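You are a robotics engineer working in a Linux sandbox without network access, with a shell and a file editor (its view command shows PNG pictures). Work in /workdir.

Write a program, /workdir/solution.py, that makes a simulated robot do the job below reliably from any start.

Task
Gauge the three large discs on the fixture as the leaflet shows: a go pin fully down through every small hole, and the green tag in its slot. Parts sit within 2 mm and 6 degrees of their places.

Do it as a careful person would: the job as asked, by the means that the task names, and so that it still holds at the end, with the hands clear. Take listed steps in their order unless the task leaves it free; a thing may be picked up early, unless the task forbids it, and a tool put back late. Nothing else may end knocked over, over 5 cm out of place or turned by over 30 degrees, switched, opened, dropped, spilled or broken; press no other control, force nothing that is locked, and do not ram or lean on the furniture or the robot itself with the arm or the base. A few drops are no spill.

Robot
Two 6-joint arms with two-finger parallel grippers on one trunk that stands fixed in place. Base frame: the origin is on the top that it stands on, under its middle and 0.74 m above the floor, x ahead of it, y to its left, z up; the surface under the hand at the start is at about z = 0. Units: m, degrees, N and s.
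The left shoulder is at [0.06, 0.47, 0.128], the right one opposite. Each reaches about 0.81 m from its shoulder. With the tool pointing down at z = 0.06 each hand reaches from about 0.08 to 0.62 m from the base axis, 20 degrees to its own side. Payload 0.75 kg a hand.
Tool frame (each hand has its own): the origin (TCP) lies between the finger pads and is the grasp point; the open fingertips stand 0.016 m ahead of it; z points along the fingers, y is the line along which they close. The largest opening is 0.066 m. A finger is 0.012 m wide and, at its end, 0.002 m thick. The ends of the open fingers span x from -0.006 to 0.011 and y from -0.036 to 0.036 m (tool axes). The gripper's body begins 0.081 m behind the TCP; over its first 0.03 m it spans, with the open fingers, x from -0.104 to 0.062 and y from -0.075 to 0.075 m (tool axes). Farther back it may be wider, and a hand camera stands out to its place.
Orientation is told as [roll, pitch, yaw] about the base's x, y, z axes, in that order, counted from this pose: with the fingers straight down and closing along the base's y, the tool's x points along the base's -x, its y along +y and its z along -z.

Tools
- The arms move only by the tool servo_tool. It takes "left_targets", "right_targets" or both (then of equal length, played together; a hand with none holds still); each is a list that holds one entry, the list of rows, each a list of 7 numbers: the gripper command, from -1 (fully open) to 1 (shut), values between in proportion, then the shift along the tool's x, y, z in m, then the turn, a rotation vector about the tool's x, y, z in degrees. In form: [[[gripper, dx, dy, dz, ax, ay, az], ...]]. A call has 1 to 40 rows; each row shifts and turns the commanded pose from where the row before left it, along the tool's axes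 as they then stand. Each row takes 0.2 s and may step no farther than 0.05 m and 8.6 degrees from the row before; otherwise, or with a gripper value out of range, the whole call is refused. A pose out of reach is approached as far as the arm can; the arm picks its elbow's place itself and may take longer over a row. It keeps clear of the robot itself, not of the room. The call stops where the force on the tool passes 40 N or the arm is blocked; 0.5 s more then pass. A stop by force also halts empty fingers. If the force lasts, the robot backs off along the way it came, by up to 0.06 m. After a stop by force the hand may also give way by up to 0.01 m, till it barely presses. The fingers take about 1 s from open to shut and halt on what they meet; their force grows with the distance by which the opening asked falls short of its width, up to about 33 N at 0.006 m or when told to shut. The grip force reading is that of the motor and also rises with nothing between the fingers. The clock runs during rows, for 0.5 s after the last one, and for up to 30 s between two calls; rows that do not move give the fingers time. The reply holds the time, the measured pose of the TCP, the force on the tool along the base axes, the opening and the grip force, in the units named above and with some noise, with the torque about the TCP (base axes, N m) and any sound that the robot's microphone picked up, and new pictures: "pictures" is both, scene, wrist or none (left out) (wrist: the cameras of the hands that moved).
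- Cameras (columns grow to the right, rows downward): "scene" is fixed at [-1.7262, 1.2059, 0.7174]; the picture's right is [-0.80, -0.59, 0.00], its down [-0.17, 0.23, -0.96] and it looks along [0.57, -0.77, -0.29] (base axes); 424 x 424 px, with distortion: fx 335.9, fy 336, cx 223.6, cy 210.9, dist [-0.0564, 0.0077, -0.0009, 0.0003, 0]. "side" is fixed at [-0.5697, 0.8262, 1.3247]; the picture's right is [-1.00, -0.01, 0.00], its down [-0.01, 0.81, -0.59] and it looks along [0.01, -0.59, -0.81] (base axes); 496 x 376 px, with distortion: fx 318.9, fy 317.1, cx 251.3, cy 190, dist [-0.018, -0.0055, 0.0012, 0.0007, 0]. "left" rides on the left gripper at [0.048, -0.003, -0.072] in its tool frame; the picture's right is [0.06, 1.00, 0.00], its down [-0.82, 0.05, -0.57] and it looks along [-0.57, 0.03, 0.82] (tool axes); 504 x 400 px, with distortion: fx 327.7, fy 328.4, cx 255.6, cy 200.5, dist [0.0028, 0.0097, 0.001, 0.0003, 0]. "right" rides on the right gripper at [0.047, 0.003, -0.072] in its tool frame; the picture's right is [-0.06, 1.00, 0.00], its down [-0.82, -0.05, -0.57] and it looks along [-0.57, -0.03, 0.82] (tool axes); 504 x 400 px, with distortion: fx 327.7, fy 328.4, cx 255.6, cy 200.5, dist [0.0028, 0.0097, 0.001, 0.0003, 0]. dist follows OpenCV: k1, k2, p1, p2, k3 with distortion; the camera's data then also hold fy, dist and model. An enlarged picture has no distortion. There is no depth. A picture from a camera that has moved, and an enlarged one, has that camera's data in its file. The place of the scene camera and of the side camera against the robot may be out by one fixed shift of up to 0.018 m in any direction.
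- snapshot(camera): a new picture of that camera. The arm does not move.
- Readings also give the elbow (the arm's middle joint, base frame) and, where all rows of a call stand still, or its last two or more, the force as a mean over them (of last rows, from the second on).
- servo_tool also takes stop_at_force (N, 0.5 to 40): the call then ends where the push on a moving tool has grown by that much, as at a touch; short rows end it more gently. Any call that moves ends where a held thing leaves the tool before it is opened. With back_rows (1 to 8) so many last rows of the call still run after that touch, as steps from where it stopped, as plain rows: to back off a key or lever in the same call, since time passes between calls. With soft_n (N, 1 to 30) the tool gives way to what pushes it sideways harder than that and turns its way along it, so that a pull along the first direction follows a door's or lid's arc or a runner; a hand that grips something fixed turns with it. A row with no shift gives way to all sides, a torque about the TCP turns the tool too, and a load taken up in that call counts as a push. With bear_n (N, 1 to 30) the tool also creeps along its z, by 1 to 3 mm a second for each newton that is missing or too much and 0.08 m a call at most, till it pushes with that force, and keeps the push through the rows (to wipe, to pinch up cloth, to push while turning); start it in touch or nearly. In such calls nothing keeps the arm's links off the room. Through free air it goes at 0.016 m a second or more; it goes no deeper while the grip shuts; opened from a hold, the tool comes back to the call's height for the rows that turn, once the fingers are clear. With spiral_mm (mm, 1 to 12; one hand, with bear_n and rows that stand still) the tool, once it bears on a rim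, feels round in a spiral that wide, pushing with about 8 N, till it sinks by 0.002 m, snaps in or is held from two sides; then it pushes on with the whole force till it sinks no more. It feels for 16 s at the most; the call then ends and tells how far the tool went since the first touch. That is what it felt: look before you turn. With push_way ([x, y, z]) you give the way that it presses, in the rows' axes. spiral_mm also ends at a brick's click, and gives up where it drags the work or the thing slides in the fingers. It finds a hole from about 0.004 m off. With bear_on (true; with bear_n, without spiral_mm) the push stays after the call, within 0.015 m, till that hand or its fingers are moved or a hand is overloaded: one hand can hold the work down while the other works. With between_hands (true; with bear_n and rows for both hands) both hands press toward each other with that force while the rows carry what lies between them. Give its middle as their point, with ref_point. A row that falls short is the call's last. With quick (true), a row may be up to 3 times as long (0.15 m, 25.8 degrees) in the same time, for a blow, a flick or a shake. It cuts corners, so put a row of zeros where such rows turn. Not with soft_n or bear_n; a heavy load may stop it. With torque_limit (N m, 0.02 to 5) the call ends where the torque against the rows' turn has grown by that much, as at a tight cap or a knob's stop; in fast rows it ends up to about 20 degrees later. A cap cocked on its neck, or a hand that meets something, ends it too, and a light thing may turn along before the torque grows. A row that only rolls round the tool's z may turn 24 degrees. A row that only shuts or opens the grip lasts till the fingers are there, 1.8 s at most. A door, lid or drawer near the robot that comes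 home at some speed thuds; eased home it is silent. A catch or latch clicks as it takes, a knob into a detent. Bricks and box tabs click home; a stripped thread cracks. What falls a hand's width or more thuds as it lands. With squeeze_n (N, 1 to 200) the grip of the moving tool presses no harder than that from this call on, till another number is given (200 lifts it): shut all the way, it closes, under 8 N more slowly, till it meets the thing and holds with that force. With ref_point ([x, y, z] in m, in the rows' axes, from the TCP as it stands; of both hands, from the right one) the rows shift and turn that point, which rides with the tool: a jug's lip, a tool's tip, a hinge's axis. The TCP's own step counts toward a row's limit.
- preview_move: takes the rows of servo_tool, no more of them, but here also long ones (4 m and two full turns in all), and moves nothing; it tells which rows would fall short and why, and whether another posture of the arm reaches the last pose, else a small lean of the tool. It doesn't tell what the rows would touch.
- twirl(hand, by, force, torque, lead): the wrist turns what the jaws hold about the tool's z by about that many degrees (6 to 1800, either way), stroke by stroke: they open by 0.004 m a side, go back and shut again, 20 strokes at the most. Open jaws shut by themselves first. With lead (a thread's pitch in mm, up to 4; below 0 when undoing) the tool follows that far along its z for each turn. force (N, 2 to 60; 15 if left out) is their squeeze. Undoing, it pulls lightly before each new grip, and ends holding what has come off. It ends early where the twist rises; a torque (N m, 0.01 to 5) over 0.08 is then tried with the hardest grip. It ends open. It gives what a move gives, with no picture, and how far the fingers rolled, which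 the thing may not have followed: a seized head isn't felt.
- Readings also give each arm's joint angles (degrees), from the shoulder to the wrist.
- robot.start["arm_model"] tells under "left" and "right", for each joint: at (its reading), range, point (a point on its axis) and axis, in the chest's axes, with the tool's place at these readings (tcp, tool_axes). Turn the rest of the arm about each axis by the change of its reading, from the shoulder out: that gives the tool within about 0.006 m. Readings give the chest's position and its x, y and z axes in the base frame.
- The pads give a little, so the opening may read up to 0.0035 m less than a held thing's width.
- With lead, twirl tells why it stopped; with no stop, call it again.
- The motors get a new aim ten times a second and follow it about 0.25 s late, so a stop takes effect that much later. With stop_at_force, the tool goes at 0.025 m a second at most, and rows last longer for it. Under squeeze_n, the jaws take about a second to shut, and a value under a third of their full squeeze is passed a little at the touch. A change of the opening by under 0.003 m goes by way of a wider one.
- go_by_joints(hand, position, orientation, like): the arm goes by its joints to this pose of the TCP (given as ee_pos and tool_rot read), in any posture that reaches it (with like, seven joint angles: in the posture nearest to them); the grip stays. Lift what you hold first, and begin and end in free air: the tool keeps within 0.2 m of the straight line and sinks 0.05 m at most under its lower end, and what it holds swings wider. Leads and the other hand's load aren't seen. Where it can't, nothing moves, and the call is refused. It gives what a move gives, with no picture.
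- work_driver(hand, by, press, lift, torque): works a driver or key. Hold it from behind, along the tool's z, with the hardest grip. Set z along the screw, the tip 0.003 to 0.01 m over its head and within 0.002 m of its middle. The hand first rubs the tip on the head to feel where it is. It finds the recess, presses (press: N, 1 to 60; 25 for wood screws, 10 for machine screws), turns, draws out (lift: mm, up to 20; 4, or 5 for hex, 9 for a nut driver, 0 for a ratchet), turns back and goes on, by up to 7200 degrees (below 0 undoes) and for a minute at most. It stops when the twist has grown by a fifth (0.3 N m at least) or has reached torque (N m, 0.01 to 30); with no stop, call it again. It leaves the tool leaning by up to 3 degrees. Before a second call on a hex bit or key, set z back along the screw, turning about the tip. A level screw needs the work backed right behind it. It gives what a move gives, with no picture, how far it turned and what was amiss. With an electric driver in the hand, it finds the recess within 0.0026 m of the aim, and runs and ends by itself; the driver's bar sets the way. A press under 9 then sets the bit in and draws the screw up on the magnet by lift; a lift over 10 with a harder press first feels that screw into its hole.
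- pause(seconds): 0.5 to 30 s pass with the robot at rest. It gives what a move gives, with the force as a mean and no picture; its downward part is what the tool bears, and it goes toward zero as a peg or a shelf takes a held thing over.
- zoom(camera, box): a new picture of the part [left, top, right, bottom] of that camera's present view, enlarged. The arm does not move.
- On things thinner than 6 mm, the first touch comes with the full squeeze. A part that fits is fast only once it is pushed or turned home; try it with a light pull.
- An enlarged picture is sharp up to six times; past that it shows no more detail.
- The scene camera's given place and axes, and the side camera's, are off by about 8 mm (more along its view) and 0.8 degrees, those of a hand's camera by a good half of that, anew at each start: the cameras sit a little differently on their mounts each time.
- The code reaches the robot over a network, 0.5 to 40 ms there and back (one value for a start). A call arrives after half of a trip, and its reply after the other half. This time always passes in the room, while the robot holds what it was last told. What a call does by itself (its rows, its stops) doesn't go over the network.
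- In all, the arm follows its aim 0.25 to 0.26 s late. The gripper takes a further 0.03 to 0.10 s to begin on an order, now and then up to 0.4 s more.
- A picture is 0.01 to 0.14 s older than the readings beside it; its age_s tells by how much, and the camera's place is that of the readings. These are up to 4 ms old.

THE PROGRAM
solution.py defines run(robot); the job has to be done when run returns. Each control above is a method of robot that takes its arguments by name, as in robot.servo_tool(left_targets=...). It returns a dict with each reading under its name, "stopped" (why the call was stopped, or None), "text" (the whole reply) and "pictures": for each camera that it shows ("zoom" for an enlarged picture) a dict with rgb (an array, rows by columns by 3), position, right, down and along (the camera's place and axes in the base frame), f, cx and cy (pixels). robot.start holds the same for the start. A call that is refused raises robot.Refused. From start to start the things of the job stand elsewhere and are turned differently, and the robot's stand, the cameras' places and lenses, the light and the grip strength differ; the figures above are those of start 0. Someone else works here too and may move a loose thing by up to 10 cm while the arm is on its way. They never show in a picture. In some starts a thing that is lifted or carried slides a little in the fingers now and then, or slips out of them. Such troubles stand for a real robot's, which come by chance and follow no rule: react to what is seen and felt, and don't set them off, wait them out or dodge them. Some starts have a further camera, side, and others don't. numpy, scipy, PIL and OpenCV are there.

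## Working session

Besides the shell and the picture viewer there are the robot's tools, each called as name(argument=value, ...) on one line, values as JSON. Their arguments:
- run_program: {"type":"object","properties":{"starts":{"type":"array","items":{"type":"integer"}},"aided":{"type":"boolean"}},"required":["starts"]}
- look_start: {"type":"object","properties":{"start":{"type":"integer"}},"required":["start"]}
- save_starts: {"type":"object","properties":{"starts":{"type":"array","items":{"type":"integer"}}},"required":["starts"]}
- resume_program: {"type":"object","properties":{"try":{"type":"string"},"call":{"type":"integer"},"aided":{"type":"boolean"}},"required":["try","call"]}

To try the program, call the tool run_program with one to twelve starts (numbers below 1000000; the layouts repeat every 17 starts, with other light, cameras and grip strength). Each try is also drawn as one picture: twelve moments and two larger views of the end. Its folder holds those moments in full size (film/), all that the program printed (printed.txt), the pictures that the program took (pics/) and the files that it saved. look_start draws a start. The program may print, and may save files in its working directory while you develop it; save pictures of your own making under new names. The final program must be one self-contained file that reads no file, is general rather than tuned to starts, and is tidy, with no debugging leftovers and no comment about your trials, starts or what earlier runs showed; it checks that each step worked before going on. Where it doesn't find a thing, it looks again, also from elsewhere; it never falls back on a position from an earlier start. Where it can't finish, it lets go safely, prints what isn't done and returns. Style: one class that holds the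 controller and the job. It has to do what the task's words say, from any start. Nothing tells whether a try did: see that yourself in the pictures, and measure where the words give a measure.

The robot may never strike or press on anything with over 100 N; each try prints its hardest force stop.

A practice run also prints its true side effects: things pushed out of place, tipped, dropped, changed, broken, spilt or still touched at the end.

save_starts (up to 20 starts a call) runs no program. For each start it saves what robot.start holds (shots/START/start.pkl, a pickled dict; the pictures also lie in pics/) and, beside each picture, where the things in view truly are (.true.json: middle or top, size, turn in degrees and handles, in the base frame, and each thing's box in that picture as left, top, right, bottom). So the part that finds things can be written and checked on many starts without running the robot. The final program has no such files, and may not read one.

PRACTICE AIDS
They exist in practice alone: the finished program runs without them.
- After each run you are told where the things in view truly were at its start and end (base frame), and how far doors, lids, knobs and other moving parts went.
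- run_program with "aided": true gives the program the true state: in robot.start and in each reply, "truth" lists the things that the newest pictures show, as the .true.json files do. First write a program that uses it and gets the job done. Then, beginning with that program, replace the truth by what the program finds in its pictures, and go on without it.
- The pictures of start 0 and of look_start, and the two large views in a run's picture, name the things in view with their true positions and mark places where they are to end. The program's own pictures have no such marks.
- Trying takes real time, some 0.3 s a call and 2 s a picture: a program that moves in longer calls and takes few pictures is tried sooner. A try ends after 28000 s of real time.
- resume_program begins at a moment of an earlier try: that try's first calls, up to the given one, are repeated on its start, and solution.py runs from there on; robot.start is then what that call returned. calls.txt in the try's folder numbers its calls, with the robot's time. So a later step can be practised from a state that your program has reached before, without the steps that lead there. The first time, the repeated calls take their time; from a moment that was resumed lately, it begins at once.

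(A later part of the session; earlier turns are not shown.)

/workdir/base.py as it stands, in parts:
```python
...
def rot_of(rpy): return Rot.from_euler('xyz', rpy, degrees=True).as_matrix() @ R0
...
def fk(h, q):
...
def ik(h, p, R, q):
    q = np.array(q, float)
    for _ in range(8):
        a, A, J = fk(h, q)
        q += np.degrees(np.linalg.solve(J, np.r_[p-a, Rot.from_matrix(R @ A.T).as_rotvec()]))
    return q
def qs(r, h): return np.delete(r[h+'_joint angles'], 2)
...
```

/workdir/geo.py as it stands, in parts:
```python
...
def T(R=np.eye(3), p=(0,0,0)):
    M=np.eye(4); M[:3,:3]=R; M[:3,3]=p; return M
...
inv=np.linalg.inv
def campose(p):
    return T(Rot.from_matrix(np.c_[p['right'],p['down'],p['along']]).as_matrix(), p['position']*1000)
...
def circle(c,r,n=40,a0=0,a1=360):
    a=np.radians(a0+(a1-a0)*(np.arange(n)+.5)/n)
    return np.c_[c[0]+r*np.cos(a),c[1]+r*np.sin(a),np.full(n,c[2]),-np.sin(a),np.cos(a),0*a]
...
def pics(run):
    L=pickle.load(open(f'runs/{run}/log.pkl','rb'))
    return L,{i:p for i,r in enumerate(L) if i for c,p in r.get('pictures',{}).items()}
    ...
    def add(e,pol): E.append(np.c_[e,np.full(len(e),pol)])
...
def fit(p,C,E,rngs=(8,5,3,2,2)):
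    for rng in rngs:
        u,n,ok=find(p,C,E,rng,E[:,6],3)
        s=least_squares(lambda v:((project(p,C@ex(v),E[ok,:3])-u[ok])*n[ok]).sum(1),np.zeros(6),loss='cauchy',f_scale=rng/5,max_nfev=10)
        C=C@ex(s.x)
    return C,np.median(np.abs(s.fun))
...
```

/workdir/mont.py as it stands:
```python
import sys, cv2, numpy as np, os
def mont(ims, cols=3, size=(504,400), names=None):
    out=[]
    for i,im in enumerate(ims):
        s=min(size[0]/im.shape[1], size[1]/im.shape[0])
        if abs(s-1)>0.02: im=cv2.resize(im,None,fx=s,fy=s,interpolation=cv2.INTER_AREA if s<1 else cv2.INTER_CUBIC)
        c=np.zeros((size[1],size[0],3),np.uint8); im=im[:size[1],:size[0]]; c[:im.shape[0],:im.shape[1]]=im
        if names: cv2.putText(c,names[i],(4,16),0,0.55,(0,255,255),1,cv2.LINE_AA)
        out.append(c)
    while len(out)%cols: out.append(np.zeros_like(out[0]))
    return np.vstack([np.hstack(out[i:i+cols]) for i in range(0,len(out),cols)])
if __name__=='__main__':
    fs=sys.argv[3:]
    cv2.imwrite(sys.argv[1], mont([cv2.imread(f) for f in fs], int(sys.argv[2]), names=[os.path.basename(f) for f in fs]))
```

```bash
cd /workdir; grep -o "'text': '[^']*'" runs/006_start5/printed.txt | cut -c1-400;grep -o "'text': \"[^\"]*\"" runs/006_start5/printed.txt | cut -c1-400; cat > g7.py <<'EOF'
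from geo import *
np.set_printoptions(precision=2, linewidth=300)
h='right'
for run in ('006_start5','006_start8'):
    L,P=pics(run); D={}
    for r in L:
        if 'tag' in r:
            q=ik(h,np.array(r[h+'_ee_pos']),rot_of(r[h+'_tool_rot']),qs(r,h))
            D.setdefault(r['tag'],[]).append(np.r_[q-r['qc'],1000*(r[h+'_ee_pos']-fk(h,r['qc'])[0])@Rot.from_euler('z',62,degrees=True).as_matrix(),q])
    a=np.array(D['S1'])
    for j in range(6): print(' '.join('%3d'%v for v in np.round(100*(a[:,9+j]-a[0,9+j]))))
    for k in list(D)[1:]: a=np.array(D[k])[1:]; print(k,a.mean(0)[:9],a.std(0)[:9])
EOF
python3 g7.py
```

```text
'text': 'every row is in reach'
'text': 'right hand would fall short: row 1 (row 1: the arm is stretched; short by 0.18 m and 0.0 degrees; no clear posture reaches the last pose from here)'
'text': 'every row is in reach'
'text': "right hand would fall short: row 1 (row 1: the arm would meet the robot's body; short by 0.065 m and 0.0 degrees; no clear posture reaches the last pose from here)"
'text': "right hand would fall short: row 8, 9 (row 8: the arm would meet the robot's body; short by 0.005 m and 0.0 degrees; no clear posture reaches the last pose from here)"
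  0   0   0   1   2   4  -1   0  -1   2  -2  -1  -1  -4  -2  -1   3  -1   3   0   0   4   0   9   8   6   5  11  14  15  15  16  20  17  39  37  40  41  41  42
  0   3  -6  -4   5  14  17  17  21  20  26  36  40  40  45  43  45  54  59  74  75  80  84  79  80  83  87  85  87  94  95 115 116 118 116 117 120 123 148 155
  0  -8  12  11   7   8  10  12  17  19  30  35  39  53  45  53  58  54  52  54  55  51  50  75  78 116 111 113 115 125 126 119 118 122 139 143 142 143 150 144
  0  -1  15  14  31  29  58  58  62  51  60  80  93 109 132 128  91 104  95 123 123 127 140 130 135 137 149 146 157 164 165 176 184 209 175 202 208 199 213 211
  0   4 -24 -39 -20 -20 -19 -22 -15 -25 -25 -29 -30 -35 -30 -39  21  25  28  26  24  25  31  27  23   4  26  23  25  23  21  26  31  40  36  35  35  39  75  85
  0   2 -21 -19 -22 -13 -47 -30 -18  -8 -21   5  -6 -23 -27 -17  20   6  16   7   6  17   4  22  69  65  56  64  58  68  67  66  64  60 110  97 103 110 104 116
S2 [-0.29 -0.38  0.02  0.1  -0.18 -0.13  0.69 -2.75  3.75] [0.08 0.11 0.26 0.19 0.27 0.16 0.66 0.49 0.65]
S2slow [-0.01 -0.38 -0.04 -0.49  0.27  0.67 -0.72 -1.03  3.08] [0.14 0.18 0.1  0.28 0.23 0.44 0.81 0.91 1.68]
S3 [ 0.32  0.08  0.17 -0.8   0.69  1.08 -3.4   1.85 -3.38] [0.04 0.26 0.16 0.14 0.18 0.18 0.45 0.43 2.19]
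S4 [ 0.4  -0.53  0.12 -0.87  0.42  1.25 -2.22  2.23  2.97] [0.09 0.21 0.1  0.06 0.14 0.07 0.39 0.81 1.85]
  0  -3  -2   3   4   3   1   1  -4  -5  -4   2   1   2  -2  -2   0  -1   4   7  11  13  14  14  12  14  11  20  26  24  26  32  38  37  46  51  48  50  50  47
  0   4   6  23  24  26  33  35  36  41  40  55  54  54  52  51  55  62  64  63  66  92  97  97 108 108 110 110 127 129 131 128 133 135 138 150 153 155 154 167
  0  -8 -10 -10 -14 -18 -20 -25 -29 -30 -24 -31 -28 -24 -20 -14 -20 -19 -10  -3   0   4   3   7   7  12  13  31  25  24  25  35  32  32  38  48  45  45  51  41
  0  13  13  58  57  56  70  69  69 120 121 109 110 110 114 116 112 115 118 118 120 149 156 158 160 160 173 166 152 163 167 167 156 172 162 205 216 216 217 221
  0 -14 -13  24  26  28  32  33  24  26  21  44  42  38  52  48  59  52  54  48  55  93  91  87 102  98 103  89 107 113 113 100 104 113 109 133 140 138 134 146
  0 -19 -18 -66 -64 -64 -41 -41 -44 -63 -65 -43 -45 -46 -53 -54  11   7   6   7   8  10  14  11  15  15   3  11  42  33  22  87 100  80  91  98  88  89  87  82
S2 [-0.18 -0.36 -0.02 -0.18 -0.26  0.    0.98 -2.45  3.72] [0.08 0.09 0.15 0.17 0.17 0.24 0.66 0.51 1.04]
S2slow [ 0.01 -0.45 -0.07 -0.58  0.15  0.73 -0.24 -1.12  4.06] [0.15 0.13 0.1  0.28 0.25 0.47 1.13 1.04 1.26]
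S3 [ 0.39 -0.04  0.36 -0.87  0.54  1.12 -3.86  2.25 -3.38] [0.05 0.26 0.14 0.16 0.23 0.14 0.73 0.71 2.24]
S4 [ 0.52 -0.62  0.19 -1.1   0.25  1.45 -2.14  2.66  3.33] [0.13 0.23 0.11 0.05 0.11 0.08 0.38 1.19 2.06]
```

```bash
cd /workdir; mkdir -p src; cat > src/a_head.py <<'EOF'
"""Hole check: a disc and three go pins on each nest of the fixture, then the tag in its slot.

Lengths are in mm and angles in degrees; poses are 4 x 4 matrices. All things are found by
laying their outlines over the pictures of the hand cameras. The same pictures tell how far
each arm truly is from its readings.
"""
from types import SimpleNamespace

import cv2
import numpy as np
from numpy.linalg import inv, norm
from scipy.ndimage import gaussian_filter1d, maximum_filter1d
from scipy.spatial.transform import Rotation

HANDS = ("left", "right")
SIDE = {"left": 1.0, "right": -1.0}

# The arm and its hand.
UPPER_ARM, ELBOW_CRANK, FOREARM, HAND = 305.85, 11.227, 300.0, 199.7
JOINT_LOW = np.array([-170.0, -100.0, 35.0, -120.0, 18.0, -168.0])
JOINT_HIGH = np.array([170.0, 66.0, 172.0, 120.0, 122.0, 168.0])
OPEN = 66.0
FINGERTIP = 16.0
PINCH = np.array([2.5, 0.0, 8.0])

# The parts, each with its origin in the middle of its foot.
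DISC_RADIUS, DISC_HEIGHT, HOLE_CIRCLE, HOLE_RADIUS = 21.9, 4.6, 15.73, 3.04
PIN_LENGTH, SHANK_LENGTH, SHANK_RADIUS, HANDLE_RADIUS = 50.0, 18.0, 2.65, 6.0
TAG_HALF_WIDTH, TAG_HALF_THICK, TAG_HEIGHT = 25.0, 1.2, 56.0

# The three stations: half depth, half width and height of the plate, and the places on it.
PLATES = {"fixture": (42.0, 150.0, 16.4), "rack": (57.5, 57.5, 16.7), "stand": (72.5, 75.0, 9.0)}
NESTS = ((0.0, 110.0), (0.0, 30.0), (0.0, -50.0))
NEST_RADIUS, NEST_TOP, SPIGOT_TOP = 20.75, 31.7, 40.1
SLOT, SLOT_TOP = (10.0, -113.0), 33.7
PEGS = ((40.0, 40.0), (-35.0, 40.0), (-35.0, -40.0))
PEG_SEAT, PEG_TOP = 24.3, 30.9
TAG_HOLDER, TAG_HOLDER_TOP, TAG_HOLDER_FLOOR = (40.0, -38.0), 22.0, 13.0
RACK_HOLES = tuple((x, y) for x in (-36.0, 0.0, 36.0) for y in (-36.0, 0.0, 36.0))
RACK_FLOOR = 5.0


# ---------------------------------------------------------------- poses and the arm

def pose(shift=(0, 0, 0), turn=(0, 0, 0)):
    """The pose with that origin and that rotation vector."""
    result = np.eye(4)
    result[:3, :3] = Rotation.from_rotvec(np.radians(turn)).as_matrix()
    result[:3, 3] = shift
    return result


def twist(of):
    """Shift and rotation vector of a pose."""
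    return np.r_[of[:3, 3], np.degrees(Rotation.from_matrix(of[:3, :3]).as_rotvec())]


def upright(xy, z=0.0, yaw=0.0):
    return pose((xy[0], xy[1], z), (0, 0, yaw))


def raised(of, by):
    return pose((0, 0, by)) @ of


def carry(by, points):
    return np.asarray(points, float) @ by[:3, :3].T + by[:3, 3]


def wrap(angle, period=360.0):
    return (angle + period / 2) % period - period / 2


def bearing(vector):
    return np.degrees(np.arctan2(vector[1], vector[0]))


def towards(angle):
    return np.array([np.cos(np.radians(angle)), np.sin(np.radians(angle))])


def tilt(of):
    return np.degrees(np.arccos(np.clip(of[2, 2], -1, 1)))


def hand_pose(point, heading, lean):
    """The tool pinching at a point, its fingers leaning from plumb towards a heading."""
    return pose(point, (0, 0, heading)) @ pose(turn=(0, 180 - lean, 0)) @ pose(-PINCH)


def forward(arm, q):
    """The tool's pose at six joint angles."""
    spin = -SIDE[arm.name]
    upper, fore = np.radians([q[1] + ELBOW_CRANK, q[1] + q[2]])
    wrist = (UPPER_ARM * np.sin(upper) + FOREARM * np.sin(fore), 0,
             UPPER_ARM * np.cos(upper) + FOREARM * np.cos(fore))
    hand = np.eye(4)
    hand[:3, :3] = Rotation.from_euler("ZYZ", [spin * q[3], q[4], spin * q[5]], True).as_matrix()
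    hand[:3, 3] = HAND * hand[:3, 2]
    return pose(arm.shoulder, (0, 0, spin * q[0])) @ pose(wrist, (0, q[1] + q[2], 0)) @ hand


def inverse(arm, tool):
    """The six joint angles for a pose of the tool, with the elbow up."""
    spin = -SIDE[arm.name]
    wrist = tool[:3, 3] - HAND * tool[:3, 2] - arm.shoulder
    cosine = (wrist @ wrist - UPPER_ARM ** 2 - FOREARM ** 2) / (2 * UPPER_ARM * FOREARM)
    bend = np.arccos(np.clip(cosine, -1, 1))
    upper = (np.arctan2(norm(wrist[:2]), wrist[2])
             - np.arctan2(FOREARM * np.sin(bend), UPPER_ARM + FOREARM * np.cos(bend)))
    waist, upper, bend = bearing(wrist), np.degrees(upper), np.degrees(bend)
    forearm = Rotation.from_euler("ZY", [waist, upper + bend], True)
    roll, pitch, turn = (forearm.inv() * Rotation.from_matrix(tool[:3, :3])).as_euler("ZYZ", True)
    return np.array([spin * waist, upper - ELBOW_CRANK, bend + ELBOW_CRANK,
                     spin * roll, pitch, spin * turn])


# ---------------------------------------------------------------- outlines of the things
# A shape is a list of edges and a list of convex solids that may hide them. Each row of an
# edge is a point, the way along the edge, the contrast (1: brighter on its left, -1: darker,
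# 0: either) and how far off the model may be there. Each row of a solid is a bounding plane.

def ring(xy, z, radius, contrast=0, slop=0.1):
    angle = np.linspace(0, 2 * np.pi, int(12 + 2.5 * radius), endpoint=False)
    c, s, one = np.cos(angle), np.sin(angle), np.ones_like(angle)
    return np.c_[xy[0] + radius * c, xy[1] + radius * s, z * one, -s, c, 0 * one,
                 contrast * one, slop * one]


def stroke(start, end, contrast=0, slop=0.1, spacing=2.5):
    start, way = np.asarray(start, float), np.subtract(end, start)
    count = int(norm(way) / spacing) + 1
    points = start + np.outer((np.arange(count) + 0.5) / count, way)
    return np.c_[points, np.tile(np.r_[way / norm(way), contrast, slop], (count, 1))]


def frame(xy, z, half_x, half_y, contrast=0, slop=0.1, corner=0.0):
    """A level rectangle without its corners."""
    ends = [np.array([xy[0] + i * half_x, xy[1] + j * half_y, z])
            for i, j in ((-1, -1), (1, -1), (1, 1), (-1, 1), (-1, -1))]
    cuts = [corner * (b - a) / norm(b - a) for a, b in zip(ends, ends[1:])]
    return np.vstack([stroke(a + cut, b - cut, contrast, slop)
                      for a, b, cut in zip(ends, ends[1:], cuts)])


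def flanks(eye, low, high, radius, slop):
    """The two outlines of a cylinder round the z axis."""
    half = np.degrees(np.arccos(min(radius / norm(eye[:2]), 1.0)))
    sides = [radius * towards(bearing(eye) + sign * half) for sign in (-1, 1)]
    return np.vstack([stroke((*xy, low), (*xy, high), 0, slop, 1.5) for xy in sides])


def drum(xy, low, high, radius):
    sides = [(*towards(a), 0, -radius - towards(a) @ xy) for a in range(0, 360, 20)]
    return np.array(sides + [(0, 0, -1, low), (0, 0, 1, -high)])


def block(xy, low, high, half_x, half_y):
    return np.array([(1, 0, 0, -xy[0] - half_x), (-1, 0, 0, xy[0] - half_x),
                     (0, 1, 0, -xy[1] - half_y), (0, -1, 0, xy[1] - half_y),
                     (0, 0, -1, low), (0, 0, 1, -high)], float)


def hole_places(xy=(0.0, 0.0)):
    return [np.add(xy, HOLE_CIRCLE * towards(angle)) for angle in (120, 0, 240)]


def disc_shape(eye, holes=True):
    edges = [ring((0, 0), DISC_HEIGHT - 0.15, DISC_RADIUS - 0.15, 0, 0.2),
             ring((0, 0), DISC_HEIGHT, 8.92, -1, 0.05)]
    if holes:
        edges += [ring(xy, DISC_HEIGHT, HOLE_RADIUS, 0, 0.05) for xy in hole_places()]
    return edges, [drum((0, 0), 0, DISC_HEIGHT, DISC_RADIUS)]


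def pin_shape(eye):
    def half(edge, sign):
        return edge[sign * edge[:, :2] @ eye[:2] > 0.3 * norm(edge[0, :2]) * norm(eye[:2])]
    edges = [flanks(eye, SHANK_LENGTH + 2, PIN_LENGTH - 2, HANDLE_RADIUS - 0.07, 0.1),
             flanks(eye, 2, SHANK_LENGTH - 1, SHANK_RADIUS, 0.05),
             half(ring((0, 0), PIN_LENGTH - 0.3, HANDLE_RADIUS - 0.4, 0, 0.15), -1),
             half(ring((0, 0), SHANK_LENGTH + 0.3, HANDLE_RADIUS - 0.4, 0, 0.15), 1),
             half(ring((0, 0), 0.3, SHANK_RADIUS - 0.3, 0, 0.1), 1)]
    return edges, [drum((0, 0), SHANK_LENGTH + 0.3, PIN_LENGTH - 0.3, HANDLE_RADIUS),
                   drum((0, 0), 0.3, SHANK_LENGTH, SHANK_RADIUS)]


def tag_shape(eye):
    near_x, near_y = np.copysign([TAG_HALF_THICK, TAG_HALF_WIDTH], eye[:2])
    edges = [frame((0, 0), z, TAG_HALF_THICK, TAG_HALF_WIDTH, 0, 0.15) for z in (0, TAG_HEIGHT)]
    corners = [(near_x, -near_y), (-near_x, near_y), (near_x, near_y)]
    edges += [stroke((*xy, 1), (*xy, TAG_HEIGHT - 1), 0, 0.15) for xy in corners]
    return edges, [block((0, 0), 0, TAG_HEIGHT, TAG_HALF_THICK, TAG_HALF_WIDTH)]


PART_SHAPES = {"disc": disc_shape, "pin": pin_shape, "tag": tag_shape}


def station_shape(name):
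    half_x, half_y, top = PLATES[name]
    edges = [frame((0, 0), top, half_x, half_y, 0 if name == "fixture" else 1, 0.25, 4)]
    solids = [block((0, 0), 0, top, half_x, half_y)]
    if name == "fixture":
        for xy in NESTS:
            edges += [ring(xy, NEST_TOP, NEST_RADIUS, 1, 0.12), ring(xy, SPIGOT_TOP, 4.25, 0, 0.2)]
            edges += [ring(hole, NEST_TOP, 2.8, -1) for hole in hole_places(xy)]
            solids += [drum(xy, top, NEST_TOP, NEST_RADIUS), drum(xy, top, SPIGOT_TOP, 6)]
        edges += [frame(SLOT, SLOT_TOP, 9, 31, 1, 0.25, 3), frame(SLOT, SLOT_TOP, 1.55, 25.6, -1, 0.25)]
        solids.append(block(SLOT, top, SLOT_TOP, 9, 31))
    elif name == "stand":
        for xy in PEGS:
            edges.append(ring(xy, PEG_TOP, 4.25))
            solids += [drum(xy, top, PEG_SEAT, 12), drum(xy, top, PEG_TOP, 5)]
        edges.append(frame(TAG_HOLDER, TAG_HOLDER_TOP, 9, 31, 0, 0.3, 3))
        solids.append(block(TAG_HOLDER, top, TAG_HOLDER_TOP, 9, 31))
    else:
        edges += [ring(xy, top + 0.3, 3.5, -1, 0.15) for xy in RACK_HOLES]
    if name != "fixture":
        edges.append(frame((0, 0), 0.3, half_x, half_y, 0, 0.4, 4))
    return edges, solids


def placed(shape, at):
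    edges = [np.c_[carry(at, e[:, :3]), e[:, 3:6] @ at[:3, :3].T, e[:, 6:]] for e in shape[0]]
    return edges, [solid @ inv(at) for solid in shape[1]]


def finger_outline(opening, side):
    """Corners of a finger's outline as the hand camera sees it, in the tool's frame."""
    y = opening / 2 - 0.075
    corners = np.array([(17.2, y + 22.1, -29), (8.53, y + 1.6, FINGERTIP), (8.53, y, FINGERTIP),
                        (-1.47, y, FINGERTIP), (-21.4, y + 5.6, -39)])
    return corners * (1, side, 1)


# ---------------------------------------------------------------- pictures

def make_view(picture):
    rgb = np.asarray(picture["rgb"], np.float32)
    return SimpleNamespace(
        rgb=cv2.GaussianBlur(rgb, (0, 0), 0.6), free=np.ones(rgb.shape[:2], np.uint8),
        focal=np.array([picture["f"], picture.get("fy", picture["f"])]),
        centre=np.array([picture["cx"], picture["cy"]]), dist=picture.get("dist", np.zeros(5)))


def project(view, points):
    """Pixels of points given in the camera's frame."""
    x, y = np.moveaxis(points[..., :2] / np.maximum(points[..., 2:], 1.0), -1, 0)
    k1, k2, p1, p2, _ = view.dist
    r2 = np.minimum(x * x + y * y, 1.5)
    near = r2 < 1.5
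    scale = 1 + k1 * r2 + k2 * r2 * r2
    bent = np.stack([x * scale + near * (2 * p1 * x * y + p2 * (r2 + 2 * x * x)),
                     y * scale + near * (2 * p2 * x * y + p1 * (r2 + 2 * y * y))], -1)
    return np.clip(view.centre + view.focal * bent, -2e4, 2e4)


def sample(image, pixels, border=cv2.BORDER_CONSTANT):
    """Values of an image at a grid or a list of pixels."""
    grid = np.asarray(pixels, np.float32)
    values = cv2.remap(image, grid.reshape(len(grid), -1, 2), None, cv2.INTER_LINEAR, None, border)
    return values.reshape(grid.shape[:-1] + image.shape[2:])


def unhidden(points, eye, solids):
    """Which points the eye sees past the solids."""
    seen = np.ones(len(points), bool)
    for solid in solids:
        at_eye = solid[:, :3] @ eye + solid[:, 3] + 0.25
        rate = (points - eye) @ solid[:, :3].T
        rate[np.abs(rate) < 1e-9] = 1e-9
        crossing = -at_eye / rate
        enters = np.where(rate < 0, crossing, 0).max(1)
        leaves = np.where(rate > 0, crossing, 1).min(1)
        seen &= enters >= np.minimum(leaves, 1)
    return seen


def visible_edges(view, edges, at):
    """The rows of edges that lie in the free part of a view, their pixels and left normals."""
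    points = carry(at, edges[:, :3])
    pixels = project(view, points)
    along = project(view, carry(at, edges[:, :3] + 0.1 * edges[:, 3:6])) - pixels
    length = norm(along, axis=1) + 1e-9
    size = np.array(view.free.shape[::-1])
    keep = np.all((pixels > 3) & (pixels < size - 4), 1) & (points[:, 2] > 15)
    keep &= length * points[:, 2] / view.focal[0] > 0.015
    if keep.any():
        keep &= sample(view.free, pixels) > 0
    normals = along[:, ::-1] * (1, -1) / length[:, None]
    return edges[keep], pixels[keep], normals[keep]


def edges_across(view, pixels, normals, contrast, reach):
    """Offsets and strengths of the four clearest steps in colour along each normal."""
    steps = np.arange(-np.ceil(reach) - 3, np.ceil(reach) + 3.1, 0.5)
    line = pixels[:, None] + steps[:, None] * normals[:, None]
    aside = normals[:, None, ::-1] * (1, -1)
    colour = sum(sample(view.rgb, line + k * aside, cv2.BORDER_REPLICATE) for k in (-1, 0, 1)) / 3
    slope = 2 * gaussian_filter1d(colour, 1.4, axis=1, order=1)
    strength = norm(slope, axis=2) / np.sqrt(3)
    before, after = np.roll(strength, 1, 1), np.roll(strength, -1, 1)
    peak = (strength > before) & (strength >= after) & (np.abs(steps) <= reach + 1)
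    peak &= (strength > 1.8) & (strength > 0.3 * maximum_filter1d(strength, 21, axis=1))
    peak &= (contrast[:, None] * slope.sum(2) >= 0) & (sample(view.free, line) > 0)
    offsets = steps + 0.25 * (before - after) / np.minimum(before + after - 2 * strength, -1e-6)
    best = np.argsort(-strength * peak, axis=1)[:, :4]
    return np.take_along_axis(offsets * peak, best, 1), np.take_along_axis(strength * peak, best, 1)


def slide_onto(view, shape, at, reach):
    """Shift a shape across the view, by up to reach pixels, to where most edges lie under it."""
    edges = np.vstack(shape[0])
    edges = edges[unhidden(edges[:, :3], inv(at)[:3, 3], shape[1])]
    edges, pixels, normals = visible_edges(view, edges, at)
    if len(edges) < 10:
        return at
    soft = cv2.GaussianBlur(view.rgb, (0, 0), 1.6)
    across, down = (cv2.Sobel(soft, -1, *order, scale=0.125) * view.free[..., None]
                    for order in ((1, 0), (0, 1)))
    depth = carry(at, edges[:, :3])[:, 2]
    ticks = np.arange(-(reach // 2), reach // 2 + 1) * 2.0
    shifts = np.stack(np.meshgrid(ticks, ticks), -1).reshape(-1, 2)
    grid = pixels[:, None] + shifts * (np.median(depth) / depth)[:, None, None]
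    gx, gy = sample(across, grid), sample(down, grid)
    nx, ny = normals.astype(np.float32).T[:, :, None, None]
    slope, skew = gx * nx + gy * ny, gx * ny - gy * nx
    strength = np.maximum(norm(slope, axis=2) - norm(skew, axis=2), 0)
    strength *= edges[:, 6:7] * slope.sum(2) >= 0
    score = (strength / (strength + 6)).sum(0) * (1 - 0.1 * (norm(shifts, axis=1) / reach) ** 2)
    return pose((*(shifts[score.argmax()] * np.median(depth) / view.focal), 0)) @ at


def fit_shape(views, shape, at, doubt, pivot=np.eye(4), reaches=(8, 4, 2), expected=None):
    """Refine the pose of a shape in the camera's frame so that its edges lie on those seen.

    doubt is how far it may be from the expected pose, along and about the pivot's axes.
    Gives the pose, its covariance at the pivot, and the number and share of edges that fit.
    """
    all_edges = np.vstack(shape[0])
    expected = at if expected is None else expected
    prior = np.diag(1.0 / np.square(doubt))
    result = SimpleNamespace(pose=at, covariance=inv(prior), count=0, share=0.0)
    for reach in reaches:
        in_sight = all_edges[unhidden(all_edges[:, :3], inv(at)[:3, 3], shape[1])]
        nudged = [at @ pivot @ pose(d[:3], d[3:]) @ inv(pivot) for d in 0.01 * np.eye(6)]
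        found = []
        for view in views:
            edges, pixels, normals = visible_edges(view, in_sight, at)
            if len(edges) == 0:
                continue
            span = reach * np.sqrt(view.focal[0] / 330)
            rates = [((project(view, carry(p, edges[:, :3])) - pixels) * normals).sum(1) / 0.01
                     for p in nudged]
            blur = np.hypot(0.35, edges[:, 7] * view.focal[0] / carry(at, edges[:, :3])[:, 2])
            found.append((*edges_across(view, pixels, normals, edges[:, 6], span),
                          np.transpose(rates), blur, np.full(len(edges), span)))
        if sum(len(item[0]) for item in found) < 12:
            return SimpleNamespace(pose=at, covariance=inv(prior), count=0, share=0.0)
        offsets, strength, rates, blur, span = (np.concatenate(c) for c in zip(*found))
        so_far = twist(inv(pivot) @ inv(expected) @ at @ pivot)
        step = np.zeros(6)
        for share in (0.5, 0.4, 0.3, 0.2, 0.15, 0.1):
            width = np.hypot(blur, share * span)[:, None]
            miss = offsets - (rates @ step)[:, None]
            weight = strength / (strength + 4) * np.exp(-0.25 * (miss / width) ** 2)
            weight /= (weight.sum(1, keepdims=True) + 0.15) * 3 * width ** 2
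            information = rates.T @ (rates * weight.sum(1)[:, None]) + prior
            step = np.linalg.solve(information, rates.T @ (weight * offsets).sum(1) - prior @ so_far)
        at = at @ pivot @ pose(step[:3], step[3:]) @ inv(pivot)
        miss = np.abs(offsets - (rates @ step)[:, None])
        fits = ((miss < 2 * blur[:, None]) & (strength > 0)).any(1)
        result = SimpleNamespace(pose=at, covariance=inv(information), count=fits.sum(),
                                 share=fits.mean())
    return result


def plate_candidates(view, camera, name, around):
    """Likely poses of a station's plate: patches of its size and shade that the bench surrounds."""
    half_x, half_y, top = PLATES[name]
    cell = 3.0
    ticks = np.arange(-130, 131) * cell
    xs, ys = np.meshgrid(around[0] + ticks, around[1] + ticks)
    pixels = project(view, carry(inv(camera), np.stack([xs, ys, np.full_like(xs, top)], -1)))
    known = sample(view.free, pixels) > 0
    colour = sample(cv2.GaussianBlur(view.rgb, (0, 0), 1.0), pixels) + 1
    red, green, blue = np.moveaxis(colour, -1, 0)
    bench = known & (blue > 1.45 * red) & (blue > 1.1 * green)
    if bench.sum() < 100:
        return []
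    pale = green > np.median(green[bench])
    match = np.where(pale == (name != "fixture"), 1.0, 0.3 if name == "fixture" else -0.3)
    inside = (known * np.where(bench, -1.0, match)).astype(np.float32)
    outside = (known * np.where(bench, 0.5, -2.0)).astype(np.float32)
    reach = int(np.hypot(half_x + 18, half_y + 18) / cell) + 1
    u, v = np.meshgrid(*[np.arange(-reach, reach + 1) * cell] * 2)
    found = []
    for yaw in range(-90, 90, 4):
        c, s = towards(yaw)
        beyond = np.maximum(np.abs(c * u + s * v) - half_x, np.abs(c * v - s * u) - half_y)
        plate, border = np.float32(beyond < 0), np.float32((beyond > 3) & (beyond < 18))
        score = (cv2.filter2D(inside, -1, plate) + cv2.filter2D(outside, -1, border)) / plate.sum()
        peaks = (score == cv2.dilate(score, np.ones((25, 25)))) & (score > 0.35)
        found += [(s, x, y, yaw) for s, x, y in zip(score[peaks], xs[peaks], ys[peaks])]
    kept = []
    for _, x, y, yaw in sorted(found, reverse=True):
        if len(kept) < 3 and all(np.hypot(x - k[0], y - k[1]) > 60 for k in kept):
            kept.append((x, y, yaw))
    turns = {"fixture": (0, 180), "rack": (0,), "stand": (0, 90, 180, 270)}[name]
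    return [upright((x, y), 0, yaw + turn) for x, y, yaw in kept for turn in turns]

EOF
cat > t1.py <<'EOF'
exec(open('src/a_head.py').read())
import geo, time
from mont import mont
def overlay(view,shape,at,k=2):
    im=cv2.resize(view.rgb[...,::-1].clip(0,255).astype(np.uint8),None,fx=k,fy=k,interpolation=cv2.INTER_CUBIC)
    e=np.vstack(shape[0]); e=e[unhidden(e[:,:3],inv(at)[:3,3],shape[1])]
    for u in visible_edges(view,e,at)[1]: cv2.circle(im,(int(round((u[0]+.5)*k-.5)),int(round((u[1]+.5)*k-.5))),1,(0,0,255),-1)
    return im
def rack(at):
    e,s=station_shape('rack')
    for xy in RACK_HOLES:
        P=upright(xy,RACK_FLOOR); a,b=placed(pin_shape(inv(at@P)[:3,3]),P); e+=a; s+=b
    return e,s
if __name__=='__main__':
    ims=[]
    L,P=geo.pics('002_start5'); L3,P3=geo.pics('003_start5')
    v=make_view(P[9]); C=geo.campose(P[9]); t=time.time()
    c=plate_candidates(v,C,'rack',(250,-300)); print([twist(x) for x in c],time.time()-t); S=c[0]
    for ps in ([P[9],P[10]],[P[11]],[P3[35],P3[36]],[P3[37],P3[38]]):
        V=[make_view(p) for p in ps]; C=geo.campose(ps[0]); at=inv(C)@S;t=time.time()
        for v in V: v.free=cv2.erode((v.rgb.max(2)>50).astype(np.uint8)|1-cv2.morphologyEx((v.rgb.max(2)<=50).astype(np.uint8),cv2.MORPH_OPEN,np.ones((15,15))),np.ones((5,5)))
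        at=slide_onto(V[0],rack(at),at,40); r=fit_shape(V[:1],rack(at),at,[10]*3+[4]*3,inv(at),(12,8,4,2)); r=fit_shape(V,rack(r.pose),r.pose,[10]*3+[4]*3,inv(at),(3,2))
        S=C@r.pose; print(twist(S),r.count,r.share,np.sqrt(np.diag(r.covariance)),time.time()-t); ims.append(overlay(V[-1],rack(r.pose),r.pose))
    cv2.imwrite('my/a.png',mont(ims[2:],2,(1000,790)))
EOF
python3 t1.py
```

```text
[array([ 328., -309.,    0.,    0.,    0.,   82.])] 0.3633120059967041
[ 330.47  -310.06    -7.939   -1.385    2.101   80.189] 725 0.7330637007077856 [0.259 0.281 0.145 0.078 0.068 0.027] 0.3240780830383301
[ 336.573 -307.692   -8.543   -1.416    1.293   80.293] 588 0.8596491228070176 [0.225 0.28  0.101 0.089 0.073 0.05 ] 0.2519805431365967
[ 340.044 -306.94    -6.29    -1.528    0.658   80.134] 1129 0.8631498470948012 [0.134 0.183 0.073 0.053 0.04  0.034] 0.2423694133758545
[ 346.651 -300.462    1.357   -1.397   -0.943   80.665] 1103 0.844563552833078 [0.094 0.114 0.068 0.038 0.031 0.032] 0.2268505096435547
```

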